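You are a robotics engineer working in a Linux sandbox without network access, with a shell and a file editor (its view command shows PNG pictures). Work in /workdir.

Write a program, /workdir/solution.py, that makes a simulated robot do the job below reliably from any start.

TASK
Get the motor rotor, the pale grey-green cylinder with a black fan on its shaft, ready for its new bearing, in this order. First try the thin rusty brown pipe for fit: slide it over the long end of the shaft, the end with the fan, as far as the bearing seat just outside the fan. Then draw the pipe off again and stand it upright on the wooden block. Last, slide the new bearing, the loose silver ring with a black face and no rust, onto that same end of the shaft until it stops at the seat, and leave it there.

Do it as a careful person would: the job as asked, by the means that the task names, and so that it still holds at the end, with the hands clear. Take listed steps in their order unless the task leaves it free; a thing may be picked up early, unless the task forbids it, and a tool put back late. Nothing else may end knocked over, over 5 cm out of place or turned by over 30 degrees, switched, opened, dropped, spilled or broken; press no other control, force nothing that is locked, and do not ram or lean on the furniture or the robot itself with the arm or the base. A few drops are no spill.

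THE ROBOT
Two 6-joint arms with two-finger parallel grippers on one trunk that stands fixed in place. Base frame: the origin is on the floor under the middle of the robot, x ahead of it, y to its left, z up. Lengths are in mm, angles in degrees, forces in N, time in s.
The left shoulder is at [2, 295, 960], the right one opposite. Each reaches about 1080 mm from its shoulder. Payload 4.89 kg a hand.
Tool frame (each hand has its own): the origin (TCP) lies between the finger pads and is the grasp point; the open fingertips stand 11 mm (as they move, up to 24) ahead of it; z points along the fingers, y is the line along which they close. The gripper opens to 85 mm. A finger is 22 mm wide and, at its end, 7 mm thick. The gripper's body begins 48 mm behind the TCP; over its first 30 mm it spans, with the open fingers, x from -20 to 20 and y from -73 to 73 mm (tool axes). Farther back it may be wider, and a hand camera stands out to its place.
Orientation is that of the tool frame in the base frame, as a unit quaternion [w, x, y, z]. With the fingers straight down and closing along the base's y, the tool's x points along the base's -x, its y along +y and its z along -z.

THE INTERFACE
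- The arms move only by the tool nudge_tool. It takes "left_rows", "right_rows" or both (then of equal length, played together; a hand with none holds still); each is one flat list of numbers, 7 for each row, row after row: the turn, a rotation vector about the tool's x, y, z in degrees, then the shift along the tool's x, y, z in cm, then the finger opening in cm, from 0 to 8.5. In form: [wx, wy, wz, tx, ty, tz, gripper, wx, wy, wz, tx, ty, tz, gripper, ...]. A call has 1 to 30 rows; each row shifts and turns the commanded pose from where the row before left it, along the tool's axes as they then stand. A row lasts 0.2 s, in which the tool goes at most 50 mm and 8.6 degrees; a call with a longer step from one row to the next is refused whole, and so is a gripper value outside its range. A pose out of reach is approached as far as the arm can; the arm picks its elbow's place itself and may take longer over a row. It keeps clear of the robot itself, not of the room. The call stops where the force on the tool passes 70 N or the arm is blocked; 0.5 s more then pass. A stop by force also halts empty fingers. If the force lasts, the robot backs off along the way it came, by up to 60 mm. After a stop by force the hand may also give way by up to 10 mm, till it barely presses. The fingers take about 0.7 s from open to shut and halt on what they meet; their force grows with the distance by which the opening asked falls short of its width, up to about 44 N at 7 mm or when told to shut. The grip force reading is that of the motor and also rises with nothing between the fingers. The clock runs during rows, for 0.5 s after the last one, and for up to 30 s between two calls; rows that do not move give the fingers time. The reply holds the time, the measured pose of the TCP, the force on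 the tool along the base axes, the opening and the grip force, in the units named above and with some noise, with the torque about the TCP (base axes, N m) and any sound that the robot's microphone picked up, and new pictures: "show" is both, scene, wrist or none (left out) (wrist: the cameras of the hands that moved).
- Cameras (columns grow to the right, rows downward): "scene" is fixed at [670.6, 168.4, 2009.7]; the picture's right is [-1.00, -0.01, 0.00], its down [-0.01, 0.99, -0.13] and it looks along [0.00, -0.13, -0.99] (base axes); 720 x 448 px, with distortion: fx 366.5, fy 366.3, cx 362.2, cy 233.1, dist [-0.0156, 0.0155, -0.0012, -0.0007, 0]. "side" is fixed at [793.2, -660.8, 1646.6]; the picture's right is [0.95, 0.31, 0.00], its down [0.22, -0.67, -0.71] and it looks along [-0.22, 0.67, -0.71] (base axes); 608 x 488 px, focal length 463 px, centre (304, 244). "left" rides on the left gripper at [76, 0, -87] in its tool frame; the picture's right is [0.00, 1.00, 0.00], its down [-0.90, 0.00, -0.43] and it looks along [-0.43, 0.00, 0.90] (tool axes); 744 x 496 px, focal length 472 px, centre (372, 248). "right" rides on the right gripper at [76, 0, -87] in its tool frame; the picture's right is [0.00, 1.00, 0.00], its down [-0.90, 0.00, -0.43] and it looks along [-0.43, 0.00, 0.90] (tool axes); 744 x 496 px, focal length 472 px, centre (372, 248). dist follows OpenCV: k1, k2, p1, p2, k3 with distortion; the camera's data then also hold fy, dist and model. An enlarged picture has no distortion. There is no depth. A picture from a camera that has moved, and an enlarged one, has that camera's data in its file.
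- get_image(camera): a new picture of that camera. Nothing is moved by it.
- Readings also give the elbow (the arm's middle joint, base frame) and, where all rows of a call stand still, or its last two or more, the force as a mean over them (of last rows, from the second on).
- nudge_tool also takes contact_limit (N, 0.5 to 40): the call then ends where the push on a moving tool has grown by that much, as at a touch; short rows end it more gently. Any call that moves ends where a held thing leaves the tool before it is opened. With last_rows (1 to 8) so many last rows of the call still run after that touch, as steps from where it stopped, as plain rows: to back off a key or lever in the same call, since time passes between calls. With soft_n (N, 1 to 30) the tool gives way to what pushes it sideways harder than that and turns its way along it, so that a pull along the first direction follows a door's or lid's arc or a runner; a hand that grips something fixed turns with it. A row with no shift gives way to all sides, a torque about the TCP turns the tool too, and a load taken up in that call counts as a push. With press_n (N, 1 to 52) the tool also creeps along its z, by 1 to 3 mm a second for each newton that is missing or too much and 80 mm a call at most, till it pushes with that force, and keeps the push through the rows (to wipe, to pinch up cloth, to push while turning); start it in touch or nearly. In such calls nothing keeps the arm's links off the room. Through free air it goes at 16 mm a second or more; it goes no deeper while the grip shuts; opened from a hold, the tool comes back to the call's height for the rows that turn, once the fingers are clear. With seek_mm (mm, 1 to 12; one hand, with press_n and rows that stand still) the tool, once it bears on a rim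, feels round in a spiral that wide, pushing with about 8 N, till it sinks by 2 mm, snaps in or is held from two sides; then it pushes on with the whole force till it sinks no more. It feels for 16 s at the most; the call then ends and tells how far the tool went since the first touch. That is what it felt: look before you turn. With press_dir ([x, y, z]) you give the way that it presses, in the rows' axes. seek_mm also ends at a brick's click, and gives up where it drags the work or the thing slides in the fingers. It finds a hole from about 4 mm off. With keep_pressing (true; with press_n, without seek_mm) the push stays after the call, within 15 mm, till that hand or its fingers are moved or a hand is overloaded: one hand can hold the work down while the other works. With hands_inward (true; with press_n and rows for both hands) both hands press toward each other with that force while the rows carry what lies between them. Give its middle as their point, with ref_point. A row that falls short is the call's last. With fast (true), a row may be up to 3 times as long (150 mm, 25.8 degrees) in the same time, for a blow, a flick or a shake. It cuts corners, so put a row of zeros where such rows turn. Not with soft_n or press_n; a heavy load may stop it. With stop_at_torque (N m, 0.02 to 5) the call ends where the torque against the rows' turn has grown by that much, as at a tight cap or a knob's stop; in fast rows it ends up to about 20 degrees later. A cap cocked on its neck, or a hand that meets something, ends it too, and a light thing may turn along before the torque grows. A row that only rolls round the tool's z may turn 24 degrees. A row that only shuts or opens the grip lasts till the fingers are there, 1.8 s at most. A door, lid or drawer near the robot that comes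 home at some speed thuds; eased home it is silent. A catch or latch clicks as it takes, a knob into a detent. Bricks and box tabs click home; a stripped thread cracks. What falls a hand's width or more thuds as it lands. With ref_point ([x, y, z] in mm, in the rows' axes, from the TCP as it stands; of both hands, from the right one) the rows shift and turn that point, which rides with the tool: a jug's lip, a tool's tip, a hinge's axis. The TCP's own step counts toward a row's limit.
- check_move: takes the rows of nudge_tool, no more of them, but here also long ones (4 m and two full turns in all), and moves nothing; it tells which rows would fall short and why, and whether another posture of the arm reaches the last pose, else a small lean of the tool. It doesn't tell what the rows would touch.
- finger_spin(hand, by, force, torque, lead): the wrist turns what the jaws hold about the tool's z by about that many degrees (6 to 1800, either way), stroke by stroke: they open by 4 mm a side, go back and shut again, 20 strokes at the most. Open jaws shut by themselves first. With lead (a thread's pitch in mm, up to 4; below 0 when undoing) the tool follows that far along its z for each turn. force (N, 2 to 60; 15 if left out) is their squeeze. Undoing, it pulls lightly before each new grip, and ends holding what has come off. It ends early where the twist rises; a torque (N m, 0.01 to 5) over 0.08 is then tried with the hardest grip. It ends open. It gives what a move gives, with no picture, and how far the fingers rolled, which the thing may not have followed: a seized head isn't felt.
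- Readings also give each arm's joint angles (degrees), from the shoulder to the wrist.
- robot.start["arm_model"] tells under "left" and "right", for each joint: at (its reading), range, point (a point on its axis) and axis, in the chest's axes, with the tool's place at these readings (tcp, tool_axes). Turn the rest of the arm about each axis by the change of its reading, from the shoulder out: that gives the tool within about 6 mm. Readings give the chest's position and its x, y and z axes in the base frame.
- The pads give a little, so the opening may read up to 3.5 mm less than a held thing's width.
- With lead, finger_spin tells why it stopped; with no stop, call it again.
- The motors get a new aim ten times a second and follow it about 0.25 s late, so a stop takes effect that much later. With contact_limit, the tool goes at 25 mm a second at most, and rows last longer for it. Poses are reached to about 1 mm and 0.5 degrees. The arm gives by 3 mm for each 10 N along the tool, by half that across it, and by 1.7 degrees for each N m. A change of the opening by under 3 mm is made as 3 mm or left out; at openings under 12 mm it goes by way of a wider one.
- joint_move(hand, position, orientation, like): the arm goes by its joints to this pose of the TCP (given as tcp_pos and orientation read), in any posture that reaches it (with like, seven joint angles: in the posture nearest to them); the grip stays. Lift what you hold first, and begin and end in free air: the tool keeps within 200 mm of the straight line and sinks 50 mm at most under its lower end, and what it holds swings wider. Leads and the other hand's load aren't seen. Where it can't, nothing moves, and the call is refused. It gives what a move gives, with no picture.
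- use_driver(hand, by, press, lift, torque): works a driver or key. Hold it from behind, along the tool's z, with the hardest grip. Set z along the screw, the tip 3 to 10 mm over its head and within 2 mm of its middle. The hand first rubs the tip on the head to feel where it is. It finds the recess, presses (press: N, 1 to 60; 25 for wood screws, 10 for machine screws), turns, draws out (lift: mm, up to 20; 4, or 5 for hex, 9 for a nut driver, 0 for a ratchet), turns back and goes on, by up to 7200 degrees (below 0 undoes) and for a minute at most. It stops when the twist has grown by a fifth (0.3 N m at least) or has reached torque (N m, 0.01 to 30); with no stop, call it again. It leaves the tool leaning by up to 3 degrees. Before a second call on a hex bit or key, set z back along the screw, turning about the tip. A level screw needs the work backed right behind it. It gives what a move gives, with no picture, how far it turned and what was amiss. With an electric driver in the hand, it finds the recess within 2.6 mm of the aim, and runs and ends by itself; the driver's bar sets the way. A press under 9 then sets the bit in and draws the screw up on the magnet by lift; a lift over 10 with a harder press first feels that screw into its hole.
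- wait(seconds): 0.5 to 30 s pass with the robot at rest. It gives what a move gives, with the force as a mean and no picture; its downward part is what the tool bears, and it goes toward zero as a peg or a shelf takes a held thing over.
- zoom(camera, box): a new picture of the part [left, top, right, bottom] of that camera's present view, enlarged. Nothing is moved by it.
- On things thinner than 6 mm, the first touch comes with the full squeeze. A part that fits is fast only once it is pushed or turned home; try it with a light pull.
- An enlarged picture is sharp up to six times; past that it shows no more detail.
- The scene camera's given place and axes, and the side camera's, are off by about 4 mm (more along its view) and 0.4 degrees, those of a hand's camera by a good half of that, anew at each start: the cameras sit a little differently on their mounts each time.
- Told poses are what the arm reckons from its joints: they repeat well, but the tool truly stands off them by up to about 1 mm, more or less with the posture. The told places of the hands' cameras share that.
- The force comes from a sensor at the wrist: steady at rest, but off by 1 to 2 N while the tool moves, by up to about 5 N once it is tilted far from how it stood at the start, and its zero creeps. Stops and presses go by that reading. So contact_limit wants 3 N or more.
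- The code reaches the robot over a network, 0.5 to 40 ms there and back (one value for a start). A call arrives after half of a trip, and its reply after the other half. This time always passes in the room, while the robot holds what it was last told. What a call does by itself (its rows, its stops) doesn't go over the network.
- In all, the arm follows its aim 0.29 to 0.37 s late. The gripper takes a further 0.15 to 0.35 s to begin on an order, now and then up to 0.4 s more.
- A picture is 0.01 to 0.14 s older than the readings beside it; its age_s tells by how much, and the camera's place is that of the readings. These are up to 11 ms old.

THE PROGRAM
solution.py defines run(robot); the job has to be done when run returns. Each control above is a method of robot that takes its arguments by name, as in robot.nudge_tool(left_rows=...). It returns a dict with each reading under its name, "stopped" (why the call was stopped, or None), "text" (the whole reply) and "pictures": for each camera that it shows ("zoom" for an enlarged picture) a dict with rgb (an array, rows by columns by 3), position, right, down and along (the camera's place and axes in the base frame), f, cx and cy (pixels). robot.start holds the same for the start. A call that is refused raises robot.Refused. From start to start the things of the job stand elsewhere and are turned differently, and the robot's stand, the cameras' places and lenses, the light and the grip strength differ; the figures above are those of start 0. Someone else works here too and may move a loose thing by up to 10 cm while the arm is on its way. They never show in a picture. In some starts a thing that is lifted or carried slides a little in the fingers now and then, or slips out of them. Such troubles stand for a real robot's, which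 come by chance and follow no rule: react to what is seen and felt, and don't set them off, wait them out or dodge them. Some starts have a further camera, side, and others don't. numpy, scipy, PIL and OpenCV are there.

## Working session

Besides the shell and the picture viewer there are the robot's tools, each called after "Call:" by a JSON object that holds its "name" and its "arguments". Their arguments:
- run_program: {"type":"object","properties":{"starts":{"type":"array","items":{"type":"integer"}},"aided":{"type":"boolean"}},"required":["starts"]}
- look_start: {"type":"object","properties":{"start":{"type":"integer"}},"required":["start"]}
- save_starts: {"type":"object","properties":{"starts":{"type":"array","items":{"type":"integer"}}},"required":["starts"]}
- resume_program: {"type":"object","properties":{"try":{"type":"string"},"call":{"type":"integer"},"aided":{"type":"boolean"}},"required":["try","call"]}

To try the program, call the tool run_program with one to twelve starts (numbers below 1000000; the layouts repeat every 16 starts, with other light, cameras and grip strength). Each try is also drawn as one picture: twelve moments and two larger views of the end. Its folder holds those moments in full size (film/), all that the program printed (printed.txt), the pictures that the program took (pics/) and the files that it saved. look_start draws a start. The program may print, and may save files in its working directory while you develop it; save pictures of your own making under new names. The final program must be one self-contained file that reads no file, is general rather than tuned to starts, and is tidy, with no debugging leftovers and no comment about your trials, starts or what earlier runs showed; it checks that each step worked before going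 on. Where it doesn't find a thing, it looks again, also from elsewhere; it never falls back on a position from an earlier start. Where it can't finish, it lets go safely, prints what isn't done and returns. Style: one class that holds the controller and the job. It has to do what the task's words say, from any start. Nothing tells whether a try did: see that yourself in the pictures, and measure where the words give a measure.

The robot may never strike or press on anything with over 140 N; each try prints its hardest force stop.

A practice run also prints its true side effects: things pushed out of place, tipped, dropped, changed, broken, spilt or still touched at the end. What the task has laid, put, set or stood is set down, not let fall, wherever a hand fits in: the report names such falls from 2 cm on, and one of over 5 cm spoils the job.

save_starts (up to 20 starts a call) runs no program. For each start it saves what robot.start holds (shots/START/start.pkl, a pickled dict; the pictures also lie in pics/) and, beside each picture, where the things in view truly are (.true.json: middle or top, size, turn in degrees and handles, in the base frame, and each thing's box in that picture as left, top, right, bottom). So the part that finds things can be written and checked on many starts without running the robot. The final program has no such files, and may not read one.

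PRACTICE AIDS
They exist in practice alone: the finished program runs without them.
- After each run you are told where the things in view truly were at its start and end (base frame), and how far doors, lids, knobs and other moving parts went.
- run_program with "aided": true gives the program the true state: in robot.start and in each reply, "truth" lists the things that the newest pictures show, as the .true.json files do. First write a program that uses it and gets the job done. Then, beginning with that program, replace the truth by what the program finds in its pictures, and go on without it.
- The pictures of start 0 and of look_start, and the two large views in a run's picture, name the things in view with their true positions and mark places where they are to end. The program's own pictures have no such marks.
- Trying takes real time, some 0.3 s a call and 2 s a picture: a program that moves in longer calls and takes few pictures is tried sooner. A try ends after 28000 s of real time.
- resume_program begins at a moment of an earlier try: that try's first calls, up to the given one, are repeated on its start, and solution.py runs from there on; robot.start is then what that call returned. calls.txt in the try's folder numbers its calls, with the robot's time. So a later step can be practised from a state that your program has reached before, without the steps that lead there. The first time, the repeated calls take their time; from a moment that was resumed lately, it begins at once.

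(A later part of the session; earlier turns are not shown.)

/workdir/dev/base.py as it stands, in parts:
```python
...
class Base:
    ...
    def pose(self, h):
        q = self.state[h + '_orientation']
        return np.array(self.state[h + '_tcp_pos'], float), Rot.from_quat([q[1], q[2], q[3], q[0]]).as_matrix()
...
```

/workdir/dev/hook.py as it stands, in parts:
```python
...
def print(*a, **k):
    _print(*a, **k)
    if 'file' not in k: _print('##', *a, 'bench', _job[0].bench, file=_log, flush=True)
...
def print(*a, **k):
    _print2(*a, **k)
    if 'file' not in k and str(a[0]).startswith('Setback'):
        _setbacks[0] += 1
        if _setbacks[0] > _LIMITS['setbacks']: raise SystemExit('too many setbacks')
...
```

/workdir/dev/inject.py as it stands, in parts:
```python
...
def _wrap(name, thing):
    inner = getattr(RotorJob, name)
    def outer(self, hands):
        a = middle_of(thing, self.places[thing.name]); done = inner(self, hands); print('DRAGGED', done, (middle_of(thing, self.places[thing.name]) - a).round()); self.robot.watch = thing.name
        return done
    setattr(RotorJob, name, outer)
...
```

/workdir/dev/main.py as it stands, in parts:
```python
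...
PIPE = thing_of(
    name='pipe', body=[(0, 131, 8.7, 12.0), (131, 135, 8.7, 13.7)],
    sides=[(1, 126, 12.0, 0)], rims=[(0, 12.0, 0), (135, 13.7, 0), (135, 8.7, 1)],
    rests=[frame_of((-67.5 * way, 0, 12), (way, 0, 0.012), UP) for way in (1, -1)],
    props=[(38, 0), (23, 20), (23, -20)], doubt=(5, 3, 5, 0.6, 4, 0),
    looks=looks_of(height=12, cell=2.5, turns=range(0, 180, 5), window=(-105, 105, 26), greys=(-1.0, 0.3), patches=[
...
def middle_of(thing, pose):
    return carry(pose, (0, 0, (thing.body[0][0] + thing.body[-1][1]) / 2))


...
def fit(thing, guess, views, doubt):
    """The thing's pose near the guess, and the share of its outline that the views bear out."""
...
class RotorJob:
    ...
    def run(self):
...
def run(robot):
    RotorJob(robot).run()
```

```bash
cd /workdir; sed -n 440,880p dev/main.py
```

```text
def mount_of(picture):
    """How a hand's camera sits off its told place, from the wide open fingers in its picture."""
    view = view_of(picture)
    seen, support = fit(OPEN_FINGERS, view.pose @ inv(CAMERA), [view], (3, 3, 4, 0.01, 0.01, 0.15))
    return inv(CAMERA) @ inv(seen) @ view.pose if support > 0.3 else np.eye(4)


def colours_of(rgb):
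    """Brightness, redness and yellowness, on scales where a change of light only shifts them."""
    red, green, blue = np.moveaxis(np.log(rgb + 12), -1, 0)
    return np.stack([(red + green + blue) / 3, red - green, green - blue], -1)


def rusty(view, pose):
    """Whether the view is rust brown, rather than grey or wooden, where the pipe would be at this pose."""
    pixels = project(view, carry(pose, corners((-6, 0, 6), (-6, 0, 6), range(10, 130, 5))))[None]
    patch = colours_of(sample(view.rgb, pixels))[visible(view, pixels)]
    tints = (patch - np.median(colours_of(view.rgb)[view.hidden == 0], axis=0)) @ (0, 1, -0.5)
    return len(tints) > 20 and tints.mean() > 0.035


def plan_of(view, area, height, cell):
    """The view laid flat on a level plane: each cell's place and colour, and whether it is seen."""
    xs, ys = np.arange(area[0], area[1], cell), np.arange(area[2], area[3], cell)
    points = np.stack(np.broadcast_arrays(xs[:, None], ys, height), -1)
    pixels = project(view, points)
    span = cell * view.focal[0] / norm(points.mean((0, 1)) - view.pose[:3, 3])
    image = colours_of(sample(cv2.GaussianBlur(view.rgb, (0, 0), max(0.4 * span, 0.3)), pixels))
    return SimpleNamespace(points=points, image=image, seen=visible(view, pixels, 1), span=span)


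def around(point, half):
    return point[0] - half, point[0] + half, point[1] - half, point[1] + half


def agreement(views, height):
    """The share of the level plane at this height on which the grain of two views, apart along y, agrees."""
    plans = [plan_of(view, REACH, height, 3.0) for view in views]
    both = cv2.erode((plans[0].seen & plans[1].seen).astype(np.uint8), np.ones((15, 15))) > 0
    a, b = (np.gradient(plan.image[..., 0], axis=1) for plan in plans)
    ab, aa, bb = (cv2.GaussianBlur(product, (0, 0), 4) for product in (a * b, a * a, b * b))
    return (np.maximum(2 * ab / (aa + bb + 1e-5), 0)[both] ** 4).sum() / (both.sum() + 1000)


def blend(image, kernel):
    return cv2.filter2D(image, -1, kernel, borderType=cv2.BORDER_CONSTANT)


def covered(u, v, u0, u1, half):
    return np.hypot(u, v) < half if u0 == u1 else (u > u0) & (u < u1) & (np.abs(v) < half)


def likenesses(thing, view, area, level, count):
    """The frames on a level surface where the view looks most like the thing lying there, best first."""
    looks, gain = thing.looks, np.float32([1, 3, 3])
    plan = plan_of(view, area, level + looks.height, looks.cell)
    if not plan.seen.any():
        return []
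    image = plan.image - np.median(plan.image[plan.seen], axis=0)
    ground = (image[..., 0] < looks.greys[0]) | (image[..., 0] > looks.greys[1]) | (image[..., 2] > looks.yellow)
    image *= gain * (plan.seen & ~ground)[..., None]
    size = int(np.hypot(np.abs(looks.window[:2]).max(), looks.window[2]) / looks.cell) + 1
    x, y = np.mgrid[-size:size + 1, -size:size + 1] * looks.cell
    best, heading = np.full(plan.seen.shape, -1.0), np.zeros(plan.seen.shape)
    for turn in looks.turns:
        c, s = np.cos(np.radians(turn)), np.sin(np.radians(turn))
        u, v = x * c + y * s, y * c - x * s
        window = covered(u, v, *looks.window).astype(np.float32)
        window /= window.sum()
        model = np.zeros((*u.shape, 3), np.float32)
        for *patch, colour in looks.patches:
            model[covered(u, v, *patch)] = colour * gain
        model = cv2.GaussianBlur(model, (0, 0), max(0.5, 0.7 / plan.span))
        model -= (model * window[..., None]).sum((0, 1))
        common = sum(blend(image[..., k], model[..., k] * window) for k in range(3))
        varied = blend((image ** 2).sum(2), window) - (blend(image, window) ** 2).sum(2)
        expected = ((model ** 2).sum(2) * window).sum()
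        score = common / np.sqrt((varied + 0.15 * expected) * expected) * plan.seen
        heading[score > best] = turn
        best = np.maximum(best, score)
    frames = []
    while len(frames) < count and best.max() > 0.27:
        at = np.unravel_index(best.argmax(), best.shape)
        frames.append(step_of(plan.points[at] - looks.height * UP, (0, 0, heading[at])))
        best[norm(plan.points - plan.points[at], axis=-1) < 60] = -1
    return frames


class RotorJob:
    """The controller and the job. One hand works at a time; a step that fails raises RuntimeError."""

    def __init__(self, robot):
        self.robot = robot
        self.reading = robot.start
        self.arms = {hand: arm_of(robot.start, hand) for hand in PARK}
        self.mounts = {hand: mount_of(robot.start['pictures'][hand]) for hand in PARK}
        self.opening = dict.fromkeys(PARK, WIDE_OPEN)
        self.hand = 'left'
        self.part = None  # what the working hand holds
        self.held = None  # that part's pose in the tool frame
        self.aim = np.zeros(2)  # where that part is steered, across the shaft's measured axis
        self.places = {}  # each thing's pose as last known
        self.sources = {}  # the tool's pose where each part was taken off the bench
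        self.bumps = []  # points where the fingers met something unknown
        self.bench = None
        self.overview = None
        self.random = np.random.default_rng(0)

    # Moving

    def tool(self):
        w, x, y, z = self.reading[self.hand + '_orientation']
        return pose_of(self.reading[self.hand + '_tcp_pos'], Rotation.from_quat([x, y, z, w]).as_matrix())

    def joints(self, hand):
        return np.array(self.reading[hand + '_joint angles'])[self.arms[hand].moving]

    def width(self):
        return self.reading[self.hand + '_width']

    def follow(self, path, **options):
        """Lead the tool through the poses; returns whether it was stopped on the way."""
        last = self.tool()
        for first in range(0, len(path), 30):
            rows = []
            for pose in path[first:first + 30]:
                shift, turn = difference(last, pose)
                rows += [*turn, *shift / 10, self.opening[self.hand] / 10]
                last = pose
            self.reading = self.robot.nudge_tool(**{self.hand + '_rows': [float(v) for v in rows]}, **options)
            self.check_hold()
            if self.reading['stopped']:
                return True
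        return False

    def check_hold(self):
        if self.part is None:
            return
        self.places[self.part.name] = self.tool() @ self.held
        if self.width() < self.part.width - 5:
            part, self.part = self.part, None
            raise RuntimeError(f'the {part.name} has left the fingers')

    def move(self, goal):
        if self.follow(line(self.tool(), goal, 20.0)):
            raise RuntimeError('the hand was stopped on its way')

    def feel(self, goal, stride, limit=4.0):
        """Go straight and slowly toward the goal; returns whether something was touched."""
        return self.follow(line(self.tool(), goal, stride), contact_limit=limit)

    def set_fingers(self, opening):
        self.opening[self.hand] = opening
        self.follow([self.tool()])

    def rest(self):
        self.reading = self.robot.wait(seconds=0.6)
        self.check_hold()

    def gap(self, balls, ignore):
        """How far the balls, rows of centre and radius, are from the known things and from the bumps."""
        gaps = [gap_to(thing, self.places[thing.name], balls[:, :3]) for thing in THINGS
                if thing.name in self.places and all(thing is not other for other in ignore)]
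        gaps += [norm(balls[:, :3] - bump, axis=1) for bump in self.bumps]
        return min(((gap - balls[:, 3]).min() for gap in gaps), default=np.inf)

    def room(self, hand, joints, ignore=None):
        """How far the arm, its hand and its load are from the bench and from the things on it."""
        tool, points, _ = forward(self.arms[hand], joints)
        links = np.c_[np.linspace(points[2:5], points[3:6], 5).reshape(-1, 3), np.full(15, 60.0)]
        if self.part is None or self.part is ignore:
            width, load = self.opening[hand] if ignore is None else ignore.width + LEEWAY, np.zeros((0, 4))
        else:
            width, load = self.part.width, balls_of(self.part, tool @ self.held)
        balls = np.vstack([links, hand_balls(width, tool)])
        lowest = np.r_[balls[:, 2] - balls[:, 3], load[:, 2]].min()
        return lowest - self.bench, self.gap(np.vstack([balls, load]), [ignore, self.part])

    def strain(self, hand, tool, ignore=None, near=None):
        """How awkward a pose is for this hand; infinite where it is out of reach or has no room."""
        arm = self.arms[hand]
        joints = inverse(arm, tool, arm.at) if tool[2, 2] < -0.2 else None
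        if joints is None:
            return np.inf
        height, gap = self.room(hand, joints, ignore)
        if height < -1 or gap < 1:
            return np.inf
        outward = unit((tool[:3, 3] - arm.points[0]) * [1, 1, 0])
        excess = [(60 - joints[2]) / 30, (abs(joints[4] - 90) - 35) / 25, (abs(joints[5]) - 140) / 20,
                  (40 - gap) / 20, -2 * tool[:3, 2] @ outward]
        swing = np.abs(joints - (self.joints(hand) if near is None else near)).sum()
        return (np.maximum(excess, 0) ** 2).sum() + 4 * tool[2, 2] + swing / 400

    def choose(self, hand, options, stations, ignore=None, near=None):
        """The option whose stations, a list of tool poses, suit the hand best, or None."""
        costs = [max(self.strain(hand, tool, ignore, near) for tool in stations(option)) for option in options]
        return options[np.argmin(costs)] if min(costs, default=np.inf) < np.inf else None

    def pivot(self):
        """The point that a way is laid for, in the tool frame: the leading end of the load, or the TCP."""
        return np.zeros(3) if self.part is None else self.held[:3, 3]

    def crossing(self, start, end, lean, bow, swerve):
        """A path that turns the tool as the joints would, or None where it lacks reach or room.

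        Midway the tool leans outward, which lengthens the arm's reach; toward its end the path bows to the robot
        and swerves to the side.
        """
        arm = self.arms[self.hand]
        first, last = inverse(arm, start, self.joints(self.hand), 8.0), inverse(arm, end, arm.at)
        if first is None or last is None:
            return None
        here, there = carry(start, self.pivot()), carry(end, self.pivot())
        outward = unit(((here + there) / 2 - arm.points[0]) * [1, 1, 0])
        detour = swerve * np.cross(outward, UP) - bow * outward

        def pose_at(t):
            turned = step_of(turn=np.cross(outward, UP) * lean * np.sin(np.pi * t))
            turned = turned @ forward(arm, first + t * (last - first))[0]
            place = here + t * (there - here) + detour * np.sin(np.pi * t ** 2)
            return pose_of(place, turned[:3, :3]) @ pose_of(-self.pivot())

        swing = sum(norm(difference(pose_at(t), pose_at(t + 0.2))[1]) for t in np.linspace(0, 0.8, 5))
        path, joints = [], first
        for t in np.linspace(0, 1, int(max(norm(there - here) / 22, swing / 6.5)) + 2):
            path.append(pose_at(t))
            joints = inverse(arm, path[-1], joints, 8.0 * (1 - t))
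            if joints is None or min(np.subtract(self.room(self.hand, joints), (30, 12))) < 0:
                return None
        return path

    def route(self, start, goal):
        """Poses that lead up, across as low as there is room, and down to the goal, or None."""
        heights = [carry(pose, self.pivot())[2] for pose in (start, goal)]
        manners = [(0, 0, 0), (30, 0, 0)]
        if self.part is not None:
            manners += [(0, 20, 0), (0, 40, 0), (0, 0, 40), (0, 0, -40)]
        ways = sorted(product(np.r_[0:100:10, 100:350:25], manners), key=lambda way: way[0] + 2 * abs(way[1][2]))
        for rise, manner in ways:
            ends = [raised(pose, max(min(heights) + rise - height, 0)) for pose, height in zip((start, goal), heights)]
            path = self.crossing(*ends, *manner)
            if path:
                return [start, *path, goal]
        return None

    def stride(self, start, end):
        """A load goes slowly, and slower still in the direction in which it would roll away if it fell."""
        if self.part is None:
            return 30.0
        way = (end - start)[:3, 3]
        sideways = abs(np.cross((start @ self.held)[:3, 2], UP) @ way) / (norm(way) + 1e-6)
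        return 5.0 / max(sideways, 0.3)

    def travel(self, goal):
        """Go to the goal by a free way; only the empty hand may go round by its parking place."""
        poses = self.route(self.tool(), goal)
        if poses is None and self.part is None and goal is not PARK[self.hand]:
            self.park()
            poses = self.route(self.tool(), goal)
        if poses is None:
            raise RuntimeError('there is no free way for the hand')
        stopped = self.follow([pose for leg in zip(poses, poses[1:]) for pose in line(*leg, self.stride(*leg))])
        shift, turn = difference(self.tool(), goal)
        if stopped or norm(shift) > 8 or norm(turn) > 3:
            raise RuntimeError('the hand did not get where it was sent')

    def back_away(self):
        """Draw a low hand back along its fingers, or up and toward the robot where the arm lacks reach for that."""
        tool, arm = self.tool(), self.arms[self.hand]
        inward = unit((arm.points[0] - tool[:3, 3]) * [1, 1, 0])
        goals = [backed(tool, distance) for distance in (70, 50, 30)]
        goals += [pose_of(distance * inward + 60 * UP) @ tool for distance in (0, 20, 40, 60)]
        goals = [goal for goal in goals if inverse(arm, goal, self.joints(self.hand)) is not None]
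        if goals and tool[2, 3] < self.bench + 180:
            self.feel(goals[0], 5.0, 12.0)

    def park(self):
        if norm(difference(self.tool(), PARK[self.hand])[0]) > 10:
            self.travel(PARK[self.hand])

    def use(self, hand):
        if hand != self.hand:
            self.park()
            self.hand = hand

    # Seeing

    def view(self, box=None):
        """A picture from the working hand's camera, enlarged if a box is given, with its fingers masked."""
        if box is None:
            self.rest()
            picture = self.robot.get_image(camera=self.hand)['pictures'][self.hand]
        else:
            picture = self.robot.zoom(camera=self.hand, box=box)['pictures']['zoom']
        view = view_of(picture, self.mounts[self.hand])
        hide_fingers(view, self.tool(), self.width())
        return view

    def enlarged(self, view, points):
        """A new picture of the part of the view that holds the points."""
        size = np.array(view.hidden.shape[::-1])
        pixels = project(view, points)
        low, high = np.clip([pixels.min(0) - 15, pixels.max(0) + 15], 0, size)
        half = size * np.clip(((high - low) / size).max(), 0.25, 0.9) / 2
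        middle = np.clip((low + high) / 2, half, size - half)
        return self.view([int(v) for v in (*(middle - half), *(middle + half))])

    def measure_bench(self):
        """Find the bench's height as the level on which two pictures from above agree."""
        self.bench = min(self.reading[hand + '_tcp_pos'][2] for hand in PARK) - 150
        self.use('right')
        for ahead in (540, 640):
            views = []
            for side in (-320, -140):
                self.travel(pose_of((ahead, side, PARK['right'][2, 3])) @ DOWNWARD)
                views.append(self.view())
            heights = np.arange(600.0, self.bench, 6.0)
            for spread in (np.arange(-6.0, 6.1, 0.75), 0):
                scores = [agreement(views, height) for height in heights]
                heights = heights[np.argmax(scores)] + spread
            if max(scores) > 0.02:
                self.bench = float(heights)
                return
        raise RuntimeError('the bench was not found')

    def fixed_view(self, camera):
        return view_of(self.robot.get_image(camera=camera)['pictures'][camera])

    def fixed_views(self):
        yield self.overview
        self.park()
        yield from (self.fixed_view(camera) for camera in ('scene', 'side') if camera in self.robot.start['pictures'])

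    def guises(self, thing):
        """The ways the thing may look: a bearing that has been handled may have landed on its edge."""
        return [thing, BEARING_ON_EDGE] if thing is BEARING and thing.name in self.sources else [thing]

    def leads(self, thing):
        """Points to look at for the thing, each with the side to look from.

        First comes where it last was, then the shaft, then what the fixed cameras suggest, then the whole bench.
        """
        if thing.name in self.places:
            for side in (UP, self.places[thing.name][:3, 2]):
                yield middle_of(thing, self.places[thing.name]), side
        if thing.name in self.sources:
            yield self.places['rotor'][:3, 3], self.places['rotor'][:3, 2]
        for view in self.fixed_views():
            for guise in self.guises(thing):
                for frame in likenesses(guise, view, REACH, self.bench, 3):
                    yield middle_of(guise, frame @ guise.rests[0]), UP
        for y in np.arange(REACH[2] + 150, REACH[3], 200):
            for x in (700, 900):
                yield np.array([x, y, self.bench]), UP

    def look_at(self, point, side):
        """A view of the point from above and from that side, each time another, or None if no hand gets one."""
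        aim = pose_of(-carry(CAMERA, 330 * unit((0, -0.17, 1))))
        headings = rolled(DOWNWARD @ step_of(turn=(0, 0, self.random.uniform(0, 45))), 45)
        options = [pose_of(point) @ heading @ step_of(turn=(0, pitch, 0)) @ aim
                   for heading in headings for pitch in (0, -20)]
        options = [tool for tool in options if unit((tool @ CAMERA)[:3, 3] - point) @ side > 0.5]
        for hand in hands_for(point):
            tool = self.choose(hand, options, lambda option: [option])
            if tool is not None:
                self.use(hand)
                self.opening[hand] = WIDE_OPEN
                self.travel(tool)
                return self.view()
        return None

    def guesses(self, thing, view, point):
        """Poses that the view suggests for the thing near the point, each with its doubt."""
        block, loose = self.places.get('block'), np.maximum(thing.doubt, (4, 4, 4, 5, 4, 0))
        for guise in self.guises(thing):
            for frame in likenesses(guise, view, around(point, 220), self.bench, 2 + (thing.name in self.sources)):
                yield from ((frame @ rest, guise.doubt) for rest in guise.rests)
                ray = (view.pose - frame)[:3, 3]
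                for lift, pitch in guise.props if block is not None and norm((frame - block)[:2, 3]) < 140 else ():
                    propped = pose_of(ray * lift / ray[2]) @ frame @ step_of(turn=(0, pitch, 0))
                    yield from ((propped @ rest, loose) for rest in guise.rests)
        if thing.name in self.places:
            last = self.places[thing.name]
            yield last, loose
            if thing.props and block is not None and norm((last - block)[:2, 3]) < 60:
                yield raised(last, (block - last)[2, 3]), loose
        if thing.name in self.sources and norm(point - self.places['rotor'][:3, 3]) < 140:
            for station in range(-12, 40, 12):
                yield self.places['rotor'] @ pose_of((0, 0, station)), (1.5, 1.5, 5, 4, 4, 0)

    def recognise(self, thing, view, point):
        """The likeliest pose of the thing near the point and its support, or None for the pose."""
        fits = [(*fit(thing, guess, [view], doubt), doubt) for guess, doubt in self.guesses(thing, view, point)]
        fits = [(pose, share, doubt) for pose, share, doubt in fits
                if pose[0, 3] < REACH[1] and (thing is not PIPE or rusty(view, pose))]
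        pose, support, _ = max(fits, key=lambda result: result[1], default=(None, 0, None))
        if support < 0.4:
            return None, 0
        close = self.enlarged(view, carry(pose, extent_of(thing)))
        return max((fit(thing, guess, [close], np.multiply(doubt, 0.4))
                    for guess, share, doubt in fits if share > support - 0.2), key=lambda result: result[1])

    def find(self, thing):
        """Look for the thing with an empty hand, twice where a first look leaves doubt; returns its pose."""
        visited = []
        for point, side in self.leads(thing):
            if any(norm(point - earlier) < 50 and side @ whence > 0.8 for earlier, whence in visited):
                continue
            visited.append((point, side))
            for last_look in (False, True):
                view = self.look_at(point, side)
                pose, support = (None, 0) if view is None else self.recognise(thing, view, point)
                if pose is None:
                    break
                off_centre, point = norm((middle_of(thing, pose) - point)[:2]) > 70, middle_of(thing, pose)
                if support > 0.55 and (last_look or not off_centre):
                    self.places[thing.name] = pose
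                    return pose
        raise RuntimeError(f'the {thing.name} was not found')

    def confirm(self, thing, views, doubt, need=0.5):
        """Correct the thing's known pose from views that should show it there."""
        pose, support = fit(thing, self.places[thing.name], views, doubt)
        if support < need:
            raise RuntimeError(f'the {thing.name} is not seen where it should be')
        self.places[thing.name] = pose
        return pose

    def measure_hold(self, view):
        """Take the held part's pose in the fingers from the view."""
        part, guess = self.part, self.tool() @ self.held
        near, far = (fit(part, guess, [view], np.multiply(part.play, (1, k, k, k, 1, 1))) for k in (1, 4))
        pose, support = far if far[1] > near[1] + 0.04 else near
        if support < 0.5:
            raise RuntimeError(f'the {part.name} does not sit well in the fingers')
        self.held = inv(self.tool()) @ pose

    # Taking and leaving
```

```bash
cd /workdir; sed -n 880,1300p dev/main.py
```

```text
    def overhung(self, part, place):
        """Whether another thing is in the way of lifting the part from this pose, unless it is on the shaft."""
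        balls = np.vstack([balls_of(part, raised(place, height)) for height in (20, 45, 70)])
        return self.gap(balls, [part]) < 1 and not self.on_shaft(place)

    def grasp_for(self, part, place, hands, grips, rise=45):
        """The first hand and grip with reach and room for the part at this pose, and the pose rolled to suit."""
        for hand, grip in product(hands, grips) if not (rise and self.overhung(part, place)) else ():
            arm = self.arms[hand]
            at_work = inverse(arm, self.places['rotor'] @ inv(grip), arm.at) if hand == 'right' else None
            tools = [pose @ inv(grip) for twin in part.twins for pose in rolled(place @ twin, 7.5)]
            tool = self.choose(hand, tools, lambda tool: [tool, backed(tool, 60), raised(tool, rise)], part, at_work)
            if tool is not None:
                return hand, grip, tool @ grip
        return None

    def grasp(self, part, hand, grip, place):
        """Look at the part from close by and shut the fingers on it."""
        self.use(hand)
        self.opening[hand], self.places[part.name] = part.width + LEEWAY, place
        self.travel(backed(place @ inv(grip), 60))
        view = self.view() if self.on_shaft(place) else without(self.view(), ROTOR, self.places['rotor'])
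        if not self.close_on(part, self.confirm(part, [view], part.doubt) @ inv(grip)):
            self.set_fingers(part.width + LEEWAY)
            self.bumps += list(carry(self.tool(), fingertips(self.width())))
            raise RuntimeError(f'the fingers did not get round the {part.name}')
        self.part, self.held, self.bumps = part, grip, []

    def close_on(self, part, tool):
        """Feel the way to the tool pose and shut the fingers; returns whether they hold the part.

        Near the bench they touch it first, so as to just clear it as they shut.
        """
        lowest = carry(tool, fingertips(part.width))[:, 2].min()
        lying = lowest < self.bench + 8
        above = raised(tool, 6 * lying)
        self.move(backed(above, 45))
        if self.feel(above, 4.0):
            return False
        if lying:
            met = self.feel(raised(tool, -20), 1.5)
            touched = carry(self.tool(), fingertips(self.width()))[:, 2].min()
            if not met or abs(touched - self.bench) > 7:
                return False
            self.sources[part.name] = raised(tool, touched + 1.5 - lowest)
            self.move(self.sources[part.name])
        self.set_fingers(0.0)
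        return -3 < self.width() - part.width < 6

    def drags_for(self, part, place):
        """Shifts on the bench that the part has room for, short ones and those toward the rotor's near side first."""
        balls, aim = balls_of(part, place), self.beside_rotor(-130)[:3, 3] - middle_of(part, place)
        least = min(self.gap(balls, [part]), 2) - 1
        headings = rolled(step_of(turn=(0, 0, np.degrees(np.arctan2(place[1, 2], place[0, 2])))), 30)
        drags = [length * heading[:3, 0] for length in (25, 50, 80, 110, 140) for heading in headings]
        drags.sort(key=lambda drag: norm(drag) + 0.7 * norm(drag - aim))
        return [drag for drag in drags
                if all(self.gap(balls + (*shift, 0), [part]) > least for shift in np.linspace(0, drag, 12))]

    def pinch_for(self, place, hands):
        """A grasp anywhere on the pipe and a drag with it, or None.

        The drag ends where the pipe can be lifted; failing that, chance picks a short one or none.
        """
        pinches = [self.grasp_for(PIPE, place, hands, [grip], rise=0) for grip in PIPE.grips + PIPE.pinches]
        plans = [None]
        for next_grip, drag in product(PIPE.grips, self.drags_for(PIPE, place)):
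            way = [pose_of(shift + 3 * UP) for shift in np.linspace(0, drag, 6)]
            for hand, grip, pose in filter(None, pinches):
                if all(self.strain(hand, shift @ pose @ inv(grip), PIPE) < np.inf for shift in way):
                    plans.append(((hand, grip, pose), drag))
                    if self.grasp_for(PIPE, pose_of(drag) @ place, hands, [next_grip]):
                        return plans[-1]
                    break
        return plans[self.random.integers(min(len(plans), 5))]

    def drag_pipe(self, hands):
        """Pinch the pipe and drag it along the bench; returns whether it came."""
        plan = self.pinch_for(self.places['pipe'], hands)
        if plan is None:
            return False
        pinch, drag = plan
        self.grasp(PIPE, *pinch)
        start = self.tool()
        self.feel(pose_of(drag) @ start, 4.0, 6.0)
        came = norm((self.tool() - start)[:3, 3]) > 8
        self.let_go()
        return came

    def presses_on(self, hand, point, lean):
        """The tool poses with reach and room that have a corner of the shut fingers, leaning so far, at the point."""
        self.opening[hand] = 0.0
        tools = [touching(point, heading @ step_of(turn=(side * lean, pitch, 0)))
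                 for heading in rolled(DOWNWARD) for side in (-1, 1) for pitch in (-40, -20, 20, 40)]
        return [tool for tool in tools
                if all(self.strain(hand, backed(tool, back)) < np.inf for back in (0, 30, 60, 90))]

    def pipe_stroke(self, place, hands):
        """A hand, its pose with a fingertip on top of the pipe, and a stroke that rolls it toward the open, or None."""
        across, balls = unit(np.cross(place[:3, 2], UP)), balls_of(PIPE, place)
        stroke = max(16 * across, -16 * across, key=lambda shift: self.gap(balls + (*shift, 0), [])) - 4 * UP
        for hand, station in product(hands, (67, 95, 40, 120, 15, 129, 6)):
            tools = self.presses_on(hand, carry(place, (0, 0, station)) + 12 * UP, 45)
            tool = self.choose(hand, tools, lambda tool: [tool, pose_of(stroke) @ tool])
            if tool is not None:
                return hand, tool, stroke
        return None

    def bearing_stroke(self, place, hands):
        """A hand, its pose with a fingertip in the bearing's bore, and a stroke that drags it free, or None.

        A bearing on its edge is stroked along its axis, which tips it over.
        """
        middle, axis = middle_of(BEARING, place), place[:3, 2]
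        on_edge = abs(axis[2]) < 0.7
        drags = [drag for drag in self.drags_for(BEARING, place) if not on_edge or abs(unit(drag) @ axis) > 0.8]
        for hand in hands:
            tools = self.presses_on(hand, middle + (20 if on_edge else 6) * UP, 15)
            for drag in drags if tools else ():
                ends = [pose_of((*(middle + drag - lag * unit(drag))[:2], self.bench)) for lag in (12, 0)]
                if all(self.grasp_for(BEARING, end, hands, BEARING.grips) for end in ends):
                    tool = self.choose(hand, tools, lambda tool: line(tool, pose_of(drag) @ tool, 25.0))
                    if tool is not None:
                        return hand, tool, drag - 1.5 * UP
        return None

    def rake(self, part, hands):
        """Draw the part out with a corner of the shut fingers pressed on it; returns whether they fit."""
        place = self.places.pop(part.name)
        plan = self.pipe_stroke(place, hands) if part is PIPE else self.bearing_stroke(place, hands)
        self.places[part.name] = place
        if plan is None:
            return False
        hand, tool, stroke = plan
        self.use(hand)
        self.travel(backed(tool, 90))
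        if self.feel(backed(tool, 8), 4.0):
            self.bumps += list(carry(self.tool(), fingertips(0)))
            raise RuntimeError(f'the fingers did not get to the {part.name}')
        self.feel(raised(tool, -14), 1.2)
        self.feel(pose_of(stroke) @ self.tool(), 2.0 if part is PIPE else 3.0, 14.0)
        self.places[part.name] = pose_of(stroke * [1, 1, 0]) @ place
        self.feel(raised(self.tool(), 6), 3.0, 14.0)
        self.back_away()
        self.park()
        return True

    def pick(self, part, hands, grips):
        """Lift the part from its known place, or take it off the shaft."""
        for drags_left in range(5, -1, -1):
            plan = self.grasp_for(part, self.places[part.name], hands, grips)
            if plan is not None:
                break
            if not drags_left or not (part is PIPE and self.drag_pipe(hands) or self.rake(part, hands)):
                self.bumps = []
                raise RuntimeError(f'the {part.name} is out of reach')
            self.find(part)
        self.grasp(part, *plan)
        if self.on_shaft(self.places[part.name]):
            self.draw_off()
        else:
            self.move(raised(self.tool(), 45))
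        self.measure_hold(self.view())
        return plan[1]

    def let_go(self):
        width, self.part = self.part.width, None
        self.set_fingers(width + 6)
        self.set_fingers(width + LEEWAY)
        self.back_away()

    def footing_for(self, place, support):
        """The held part's pose, rolled to where the working hand best sets it down there, or None."""
        def stations(option):
            tool = raised(option, 4) @ inv(self.held)
            return [tool, raised(tool, 45), backed(tool, 70)]
        return self.choose(self.hand, rolled(place), stations, support)

    def set_down(self, place, support=None):
        """Bring the held part to rest at this pose, by touch."""
        part, footing = self.part, self.footing_for(place, support)
        if footing is None:
            raise RuntimeError(f'there is no way to set the {part.name} down')
        self.travel(raised(footing, 25) @ inv(self.held))
        self.measure_hold(self.view())
        self.move(raised(footing, 16) @ inv(self.held))
        touched = self.feel(raised(footing, -12) @ inv(self.held), 1.5)
        if not touched or self.places[part.name][2, 3] > footing[2, 3] + 12:
            raise RuntimeError(f'the {part.name} found no footing where it should')
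        self.places[part.name][2, 3] = footing[2, 3]
        self.let_go()

    def put_back(self):
        """Lay the held part down by touch: where it was taken from, beside that, or else right where it is."""
        if self.on_shaft(self.places[self.part.name]):
            self.draw_off()
        for shift in (0, 60, -60, 120, -120):
            above = pose_of((0, shift, 45)) @ self.sources[self.part.name]
            if self.strain(self.hand, raised(above, -35)) < np.inf and self.route(self.tool(), above):
                self.travel(above)
                break
        if not self.feel(raised(self.tool(), self.bench - self.tool()[2, 3]), 2.0):
            raise RuntimeError(f'the {self.part.name} did not come to rest')
        self.let_go()

    def beside_rotor(self, station):
        """A frame on the bench at the rotor's near side, its x along the shaft."""
        rotor = self.places['rotor']
        across = unit(np.cross(UP, rotor[:3, 2]))
        spot = carry(rotor, (0, 0, station)) - 125 * np.sign(across @ rotor[:3, 3]) * across
        return frame_of((*spot[:2], self.bench), UP, across)

    def handy_place(self):
        """A pose on bare bench beside the rotor, from which the right hand can take the held part."""
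        part, view = self.part, self.fixed_view('scene')
        spots = [self.beside_rotor(station) for station in range(-130, -400, -40)]
        spots.sort(key=lambda spot: plan_of(view, around(spot[:, 3], 35), self.bench, 5.0).image[..., 0].std() > 0.1)
        for place in (spot @ part.rests[0] for spot in spots):
            if self.grasp_for(part, place, ['right'], part.grips[:1]) and self.footing_for(place, None) is not None:
                return place
        raise RuntimeError(f'there is no handy place for the {part.name}')

    def take(self, part):
        """Get the part from its known place into the right hand, in the grip that is fit for the shaft."""
        grip = self.pick(part, hands_for(self.places[part.name][:3, 3]), part.grips)
        if self.hand == 'left' or grip is not part.grips[0]:
            self.set_down(self.handy_place())
            self.pick(part, ['right'], part.grips[:1])

    def empty_hand(self):
        if self.part is None:
            self.back_away()
        else:
            self.put_back()

    # Work on the shaft

    def mouth(self, tool=None):
        """The middle of the held part's leading end, in the rotor's frame."""
        return (inv(self.places['rotor']) @ (self.tool() if tool is None else tool) @ self.held)[:3, 3]

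    def on_shaft(self, place):
        mouth = carry(inv(self.places['rotor']), place[:3, 3])
        return norm(mouth[:2]) < 15 and 3 * SHOULDER < mouth[2] < CLEAR

    def at_shaft(self, offset):
        """The tool pose that holds the part in line with the shaft, its mouth at this offset from the seat."""
        return self.places['rotor'] @ pose_of(offset) @ inv(self.held)

    def slide(self, station, stride, limit=4.0):
        """Move the part along the shaft to the station; returns whether it was held up before."""
        return self.feel(self.at_shaft((*self.aim, station)), stride, limit)

    def slide_home(self, station):
        """Slide on, slowly from near the station where a stop is due, till the stop holds."""
        self.slide(min(station + 6, self.mouth()[2]), 2.5)
        for _ in range(6):
            before = self.mouth()[2]
            if not self.slide(station + SHOULDER - 8, 1.2):
                raise RuntimeError('no stop was met on the shaft')
            if self.mouth()[2] > before - 0.7:
                return

    def draw_off(self):
        for _ in range(4):
            way = self.places['rotor'][:3, 2] * (CLEAR + 5 - self.mouth()[2])
            if not self.feel(pose_of(way) @ self.tool(), 4.0, 7.0):
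                return
        part = self.part
        self.let_go()
        raise RuntimeError(f'the {part.name} does not come off the shaft')

    def carry_level(self, goal):
        """Carry a part that would roll if it fell on its edge flat, and tip it only at the goal."""
        if self.part is BEARING:
            flat = pose_of(carry(goal, self.pivot()), (self.tool() @ self.held)[:3, :3])
            ready = inverse(self.arms['right'], goal, self.joints('right'))
            waiting = self.choose('right', [pose @ inv(self.held) for pose in rolled(flat)], lambda tool: [tool],
                                  near=ready)
            if waiting is not None:
                self.travel(waiting)
        self.travel(goal)

    def bring_to_shaft(self):
        """Hold the part before the shaft's tip and measure both from there."""
        perch = self.part.perch
        sight = (0, perch, CLEAR - 4)
        rotor = self.choose('right', rolled(self.places['rotor']), lambda option: [
            option @ pose_of(offset) @ inv(self.held)
            for offset in ((0, 0, 0), (0, 60, CLEAR), (0, perch, CLEAR))], ROTOR)
        if rotor is None:
            raise RuntimeError('the shaft is out of reach')
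        self.places['rotor'] = rotor
        self.carry_level(self.at_shaft((0, perch, CLEAR + 12)))
        self.feel(self.at_shaft(sight), 4.0)
        view = self.view()
        self.measure_hold(view)
        close = self.enlarged(view, carry(rotor, np.vstack([SHAFT_END, sight])))
        views = [without(each, self.part, self.tool() @ self.held) for each in (view, close)]
        self.confirm(ROTOR, views, (2, 2, 1, 0.1, 0.3, 0), 0.4)

    def pass_step(self, station, clearance):
        """Try offsets round the aim, likeliest first; returns whether the part went over the step at the station."""
        possible = self.aim + 0.6 * self.random.standard_t(4, (1200, 2))
        for _ in range(12):
            self.slide(station - 10, 1.2)
            touched, mouth = self.tool(), self.mouth()
            if mouth[2] < station - 6:
                return True
            self.slide(mouth[2] + 4, 3.0, 7.0)
            self.measure_hold(self.view())
            possible = possible[norm(possible - self.mouth(touched)[:2], axis=1) > clearance]
            self.aim += possible[(cdist(possible, possible) < clearance).sum(1).argmax()] - mouth[:2]
            self.slide(mouth[2] + 4, 3.0)
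        return False

    def put_on_shaft(self, part):
        """Take the part and slip it over the shaft's tip and the step behind the thread."""
        self.find(ROTOR)
        self.find(part)
        self.take(part)
        self.bring_to_shaft()
        self.aim = np.zeros(2)
        self.move(self.at_shaft((0, 0, CLEAR)))
        if self.slide(STEP + 5, 2.5):
            raise RuntimeError(f'the {part.name} met the tip of the shaft')
        if not self.pass_step(STEP, 0.55):
            raise RuntimeError(f'the {part.name} does not go over the step of the shaft')

    def push_home(self):
        """Push the released bearing against its seat with the fingertips, and feel that it is there."""
        self.held, self.aim, face = BEARING.grips[0], np.zeros(2), extent_of(BEARING)[:, 2].max()
        self.opening[self.hand] = ASTRIDE
        self.move(self.at_shaft((0, 0, CLEAR)))
        self.slide_home(face)
        if self.mouth()[2] > face + 2.5:
            raise RuntimeError('the bearing is not at its seat')
        self.places['bearing'] = self.places['rotor']
        self.back_away()

    # The job

    def survey(self):
        self.measure_bench()
        self.park()
        self.overview = self.fixed_view('scene')

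    def try_pipe(self):
        """Slide the pipe up to the seat, and over it as far as the shoulder if it goes without force."""
        self.find(BLOCK)
        self.put_on_shaft(PIPE)
        self.slide(SEAT + 6, 2.5)
        self.slide_home(SHOULDER if self.pass_step(SEAT, 0.3) else SEAT)
        self.measure_hold(self.view())
        if self.mouth()[2] > SEAT + 3.5:
            raise RuntimeError('the pipe stuck before the seat')

    def pipe_stands(self):
        pipe = inv(self.find(BLOCK)) @ self.find(PIPE)
        return pipe[2, 2] > 0.99 and np.abs(pipe[:2, 3]).max() < 33 and abs(pipe[2, 3]) < 10

    def stand_pipe(self):
        """Draw the pipe off and stand it on the block, unless it is seen standing there."""
        if self.part is PIPE:
            self.draw_off()
        elif self.pipe_stands():
            return
        else:
            self.take(PIPE)
        top = self.places['block'][:3, 3]
        aside = carry(inv(self.places['rotor']), top) * [1, 1, 0]
        self.set_down(pose_of(top + 8 * unit(self.places['rotor'][:3, :3] @ aside * [1, 1, 0])), BLOCK)
        if self.confirm(PIPE, [self.view()], (2, 2, 2, 1.5, 1.5, 0))[2, 2] < 0.99:
            raise RuntimeError('the pipe does not stand upright')

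    def fit_bearing(self):
        """Slide the bearing on till it stops, let go, and feel and see that it is at the seat."""
        self.put_on_shaft(BEARING)
        self.slide_home(SEAT)
        self.let_go()
        self.push_home()
        self.confirm(BEARING, [self.view()], (1.5, 1.5, 2, 2, 2, 0), 0.35)

    def attempt(self, step, tries=10):
        """Carry out a step, beginning it anew with an empty hand when it fails; returns whether it worked."""
        for count in range(tries):
            try:
                if count:
                    self.empty_hand()
                step()
                return True
            except (RuntimeError, self.robot.Refused) as trouble:
                print(f'Setback: {trouble}.')
        return False

    def withdraw(self):
        self.empty_hand()
        self.opening[self.hand] = WIDE_OPEN
        self.park()

    def run(self):
        steps = [(self.survey, 'surveying the bench'),
                 (self.try_pipe, 'trying the pipe on the shaft'),
                 (self.stand_pipe, 'standing the pipe on the block'),
                 (self.fit_bearing, 'sliding the bearing to its seat'),
                 (self.stand_pipe, 'seeing that the pipe still stands')]
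        while steps and self.attempt(steps[0][0]):
            print(f'Done: {steps.pop(0)[1]}.')
        if not self.attempt(self.withdraw, 3):
            steps.append((self.withdraw, 'taking the hands away'))
        for _, work in steps:
            print(f'Not done: {work}.')


def run(robot):
    RotorJob(robot).run()
```

```bash
cd /workdir/dev; cat t49.py; cat hook.py; cat inject.py; cat mk.sh; cat ../runs/032_start318/printed.txt | tail -60
```

```text
import glob,pickle,numpy as np,sys,re
sys.path.insert(0,'/workdir/dev'); import main
from dbg import load
for run in sorted(glob.glob('/workdir/runs/0[123]*_start*')):
    if int(run.split('/')[-1][:3])<15: continue
    try: L=open(run+'/log.txt').read().split('\n')
    except OSError: continue
    groups=[];cur=[]
    for l in L:
        m=re.match(r'  fit(\d+) (pipe|bearing) recognise',l)
        if m: cur.append(int(m.group(1)))
        elif cur: groups.append(cur); cur=[]
    for g in groups:
        z=[]
        for k in g[::-1][:6]:
            try: d=load(f'{run}/fit{k:03d}.pkl')
            except Exception: break
            if round(float(d['doubt'][0]),2) not in (2.0,1.2,1.6,0.6) : break
            z.append(d)
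        rest=[d for d in z if d['doubt'][3]<0.5]; loose=[d for d in z if d['doubt'][3]>=0.5]
        if rest and loose:
            a=max(rest,key=lambda d:d['support']); b=max(loose,key=lambda d:d['support'])
            if b['support']>a['support'] and b['support']>0.55:
                ang=np.degrees(np.arccos(min(1,abs(a['pose'][:3,2]@b['pose'][:3,2]))))
                if ang>2: print(run[-13:],g[-1],b['name'],'rest %.2f loose %.2f  +%.2f'%(a['support'],b['support'],b['support']-a['support']),'angle %.0f'%ang,'z %.0f'%(b['pose'][2,3]-860),'axis z %.2f'%b['pose'][2,2])


# ---- development hook
import pickle as _pickle, sys as _sys, time as _time
np.set_printoptions(precision=2, suppress=True, linewidth=170)
_log = open('log.txt', 'w'); _n = [0]; _job = [None]; _LIMITS = dict(setbacks=9, looks=40)
def _say(*a): print(*a, file=_log, flush=True)
def _stack():
    f = _sys._getframe(2); out = []
    while f:
        if f.f_code.co_name in RotorJob.__dict__ and f.f_code.co_name not in ('run', 'attempt'): out.append(f.f_code.co_name)
        f = f.f_back
    return '<'.join(out[:3])
_fit = fit
def fit(thing, guess, views, doubt):
    pose, support = _fit(thing, guess, views, doubt)
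    name = getattr(thing, 'name', 'fingers'); where = _stack(); job = _job[0]
    _n[0] += 1
    _say(f'  fit{_n[0]:03d} {name} {where} s={support:.2f} at', pose[:3, 3].round(1), 'z', pose[:3, 2].round(3).tolist(), 'moved', np.concatenate(difference(guess, pose))[:5])
    if job is not None:
        small = [dict(vars(v), rgb=cv2.imencode('.png', v.rgb.astype(np.uint8))[1], hidden=cv2.imencode('.png', v.hidden)[1]) for v in views]
        _pickle.dump(dict(name=name, where=where, guess=guess, views=small, doubt=doubt, pose=pose, support=support, tool=job.tool(), held=job.held, width=job.width(), hand=job.hand, mount=job.mounts[job.hand], places=dict(job.places)), open(f'fit{_n[0]:03d}.pkl', 'wb'))
    return pose, support
_follow = RotorJob.follow
def follow(self, path, **options):
    try:
        return _follow(self, path, **options)
    finally:
        r = self.reading; h = self.hand
        extra = f' mouth {self.mouth()}' if self.held is not None and 'rotor' in self.places and norm(self.mouth()) < 80 else ''
        _say(f"{r['clock']:6.1f} {h[0]} {_stack()} n={len(path)} at {r[h + '_tcp_pos']} F={r[h + '_force']} w={r[h + '_width']} q={self.joints(h).round().astype(int).tolist()}{extra}", 'STOP ' + r['stopped'][:60] if r['stopped'] else '')
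RotorJob.follow = follow
_init = RotorJob.__init__
def init(self, robot):
    _init(self, robot); _job[0] = self
RotorJob.__init__ = init
_print = print
def print(*a, **k):
    _print(*a, **k)
    if 'file' not in k: _print('##', *a, 'bench', _job[0].bench, file=_log, flush=True)
_lik = likenesses
def likenesses(thing, view, area, level, count):
    out = _lik(thing, view, area, level, count); _say('  like', getattr(thing, 'name', 'edge'), [f[:2, 3].round().tolist() for f in out]); return out
_attempt = RotorJob.attempt
_setbacks = [0]
_print2 = print
def print(*a, **k):
    _print2(*a, **k)
    if 'file' not in k and str(a[0]).startswith('Setback'):
        _setbacks[0] += 1
        if _setbacks[0] > _LIMITS['setbacks']: raise SystemExit('too many setbacks')
_look = RotorJob.look_at; _looks = [0]
def look_at(self, *a):
    _looks[0] += 1
    if _looks[0] > _LIMITS['looks']: raise SystemExit('too many looks')
    return _look(self, *a)
RotorJob.look_at = look_at
_empty = RotorJob.empty_hand
def empty_hand(self):
    _pickle.dump({k: v for k, v in vars(self).items() if k not in ('robot', 'reading')} | dict(start={k: v for k, v in self.robot.start.items()}, clock=self.reading['clock']), open(f'state{_setbacks[0]}.pkl', 'wb'))
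    return _empty(self)
RotorJob.empty_hand = empty_hand


# ---- fault injection (aided runs): opens the fingers at a random loaded row, a few times a start
_NAMES = {'pipe': 'steel drift pipe', 'bearing': 'new bearing'}
_LIMITS.update(setbacks=14, looks=48)
class _Robot:
    def __init__(s, robot):
        s.r = robot; s.start = robot.start; s.Refused = robot.Refused
        s.rng = np.random.default_rng(int(robot.start['pictures']['left']['rgb'].sum()))
        s.left = dict(_DROPS); s.count = 0; s.due = None; s.watch = None; s.truth = {}; s.radius = None
    def __getattr__(s, k): return getattr(s.r, k)
    def get_image(s, **k):
        r = s.r.get_image(**k); job = _job[0]
        for t in r.get('truth') or []:
            s.truth[t['name']] = t
            if s.watch and t['name'] == _NAMES[s.watch]:
                c = np.array(t['centre']) - job.places['rotor'][:3, 3] * [1, 1, 0] - [0, 0, 860]
                print('LIES', s.watch, c.round(), 'tilt', t.get('tilt'), 'yaw', t.get('yaw')); s.watch = None
        return r
    def nudge_tool(s, **k):
        job = _job[0]; rows = k.get('right_rows'); where = _stack()
        f = _sys._getframe(1); names = []
        while f: names.append(f.f_code.co_name); f = f.f_back
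        if rows is None or job.part is None or 'drag_pipe' in names:
            s.count, s.due = 0, None
            return s.r.nudge_tool(**k)
        if job.on_shaft(job.tool() @ job.held) and job.mouth()[2] < 45 or 'set_down' in names and 'contact_limit' in k:
            return s.r.nudge_tool(**k)
        n, name = len(rows) // 7, job.part.name
        weight = 0.3 if 'contact_limit' in k else 1.0
        if s.due is None:
            span = ((4, 40) if 'stand_pipe' in names and 'take' in names else (12, 95)) if name == 'pipe' else (18, 42)
            s.due = s.rng.uniform(*span) if s.left[name] > 0 else 1e9
        if _NEAR and name == 'bearing' and s.due < 1e8:
            if s.radius is None: s.radius = s.rng.uniform(62, 105)
            pose, hit = job.tool(), None
            for i in range(n):
                pose = pose @ step_of(np.array(rows[7 * i + 3:7 * i + 6]) * 10, rows[7 * i:7 * i + 3])
                if hit is None and 'bring_to_shaft' in names and norm((middle_of(job.part, pose @ job.held) - job.places['rotor'][:3, 3])[:2]) < s.radius: hit = i
            if hit is None: return s.r.nudge_tool(**k)
            s.count, s.due, weight, s.radius = 0, max(hit - 1, 0), 1.0, None
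        if s.count + n * weight < s.due:
            s.count += n * weight
            return s.r.nudge_tool(**k)
        at = max(int((s.due - s.count) / weight) - 1, 0); s.left[name] -= 1; s.count, s.due = 0, None
        rows = list(rows[:7 * (at + 3)])
        for i in range(at, len(rows) // 7): rows[7 * i + 6] = (job.part.width + 8) / 10
        k['right_rows'] = rows; r = s.r.nudge_tool(**k); s.r.wait(seconds=1.0)
        r = s.r.nudge_tool(right_rows=[0.0] * 7); job.reading = r
        c = middle_of(job.part, job.tool() @ job.held) - job.places['rotor'][:3, 3] * [1, 1, 0] - [0, 0, 860]
        print('INJECT', name, where, f'row {at}/{n} at', c.round(), 'up %.2f' % (job.tool() @ job.held)[2, 2], 'width', job.width()); s.watch = name
        return r
_find = RotorJob.find
def find(self, thing):
    pose = _find(self, thing); t = self.robot.truth.get(_NAMES.get(thing.name))
    if t and norm(middle_of(thing, pose) - t['centre']) > 5: print('OFF', thing.name, (middle_of(thing, pose) - t['centre']).round())
    return pose
RotorJob.find = find
def _wrap(name, thing):
    inner = getattr(RotorJob, name)
    def outer(self, hands):
        a = middle_of(thing, self.places[thing.name]); done = inner(self, hands); print('DRAGGED', done, (middle_of(thing, self.places[thing.name]) - a).round()); self.robot.watch = thing.name
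        return done
    setattr(RotorJob, name, outer)
_wrap('drag_pipe', PIPE); _wrap('rake_bearing', BEARING)
def run(robot):
    RotorJob(_Robot(robot)).run()
_DROPS = dict(pipe=0, bearing=3); _NEAR = True
#!/bin/sh
cd /workdir
case "$1" in
final) cp dev/main.py solution.py;;
inject) cat dev/main.py dev/hook.py dev/inject.py > solution.py;;
*) cat dev/main.py dev/hook.py > solution.py;;
esac
python3 -m py_compile solution.py && wc -l solution.py
Done: surveying the bench.
Setback: the pipe has left the fingers.
Setback: the pipe is not seen where it should be.
Done: trying the pipe on the shaft.
Done: standing the pipe on the block.
Done: sliding the bearing to its seat.
Done: seeing that the pipe still stands.
```

```bash
cd /workdir/dev; OMP_NUM_THREADS=1 python3 t49.py | head -70
```

```text
ns/017_start1 188 pipe rest 0.54 loose 0.59  +0.05 angle 3 z 8 axis z 0.04
ns/017_start1 210 pipe rest 0.47 loose 0.63  +0.16 angle 5 z 6 axis z -0.07
ns/017_start5 216 pipe rest 0.67 loose 0.75  +0.08 angle 4 z 12 axis z 0.05
ns/017_start5 254 pipe rest 0.62 loose 0.72  +0.11 angle 4 z 11 axis z 0.07
ns/017_start8 156 pipe rest 0.37 loose 0.60  +0.24 angle 28 z 16 axis z 0.41
s/018_start10 168 pipe rest 0.70 loose 0.76  +0.06 angle 3 z 11 axis z 0.06
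ns/018_start4 135 pipe rest 0.74 loose 0.78  +0.04 angle 3 z 10 axis z 0.06
ns/018_start4 152 pipe rest 0.70 loose 0.79  +0.09 angle 4 z 10 axis z 0.07
s/019_start21 164 pipe rest 0.44 loose 0.80  +0.36 angle 5 z 10 axis z 0.06
s/019_start22 310 bearing rest 0.83 loose 0.83  +0.01 angle 2 z -3 axis z 1.00
s/019_start22 342 bearing rest 0.78 loose 0.79  +0.01 angle 2 z -3 axis z 1.00
s/019_start25 164 pipe rest 0.71 loose 0.72  +0.01 angle 3 z 14 axis z 0.07
s/019_start30 114 pipe rest 0.68 loose 0.82  +0.15 angle 4 z 10 axis z 0.07
s/021_start34 105 bearing rest 0.82 loose 0.83  +0.01 angle 2 z -2 axis z 1.00
ns/025_start0 75 pipe rest 0.81 loose 0.82  +0.01 angle 2 z 10 axis z 0.05
/027_start206 29 pipe rest 0.62 loose 0.64  +0.02 angle 4 z 12 axis z 0.08
/027_start206 35 pipe rest 0.64 loose 0.65  +0.01 angle 3 z 15 axis z 0.07
s/028_start13 78 pipe rest 0.69 loose 0.74  +0.05 angle 4 z 12 axis z 0.07
s/028_start13 84 pipe rest 0.66 loose 0.70  +0.04 angle 4 z 13 axis z 0.07
s/028_start13 90 pipe rest 0.69 loose 0.70  +0.01 angle 4 z 12 axis z 0.07
/032_start318 105 pipe rest 0.70 loose 0.74  +0.04 angle 4 z 11 axis z 0.07
/032_start318 152 pipe rest 0.74 loose 0.76  +0.01 angle 5 z 10 axis z 0.08
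```

```bash
cd /workdir/dev; cat edlib.py; python3 - <<'EOF'
s=open('main.py').read()
old='''        """The likeliest pose of the thing near the point and its support, or None for the pose."""
'''
new='''        """The likeliest pose of the thing near the point and its support, or None for the pose.

        A slight tilt counts against a pose, being likelier an error of the fit than a prop under the thing.
        """
'''
assert s.count(old)==1; s=s.replace(old,new)
old='''        return max((fit(thing, guess, [close], np.multiply(doubt, 0.4))
                    for guess, share, doubt in fits if share > support - 0.2), key=lambda result: result[1])
'''
new='''        fits = [fit(thing, guess, [close], np.multiply(doubt, 0.4))
                for guess, share, doubt in fits if share > support - 0.2]
        return max(fits, key=lambda result: result[1] - 0.12 * (0.03 < abs(result[0][2, 2]) < 0.12))
'''
assert s.count(old)==1; s=s.replace(old,new)
open('main.py','w').write(s)
s=open('inject.py').read()
old=s[s.index("def _wrap"):s.index("def run(robot)")]
new='''def _wrap(name):
    inner = getattr(RotorJob, name)
    def outer(self, *a):
        thing = a[0] if name == 'rake' else PIPE
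        p = middle_of(thing, self.places[thing.name]); done = inner(self, *a); print('DRAGGED', name, thing.name, done, (middle_of(thing, self.places[thing.name]) - p).round()); self.robot.watch = thing.name
        return done
    setattr(RotorJob, name, outer)
_wrap('drag_pipe'); _wrap('rake')
'''
s=s.replace(old,new); open('inject.py','w').write(s)
EOF
awk 'length>120' main.py; ./mk.sh inject; tail -3 inject.py
```

```text
s=open('/workdir/dev/main.py').read()
def rep(a,b,n=1):
    global s
    assert s.count(a)==n,(s.count(a),a)
    s=s.replace(a,b)
def between(a,b,new):
    global s
    i=s.index(a); j=s.index(b,i); s=s[:i]+new+s[j:]
def save(): open('/workdir/dev/main.py','w').write(s)
1431 solution.py
def run(robot):
    RotorJob(_Robot(robot)).run()
_DROPS = dict(pipe=0, bearing=3); _NEAR = True
```

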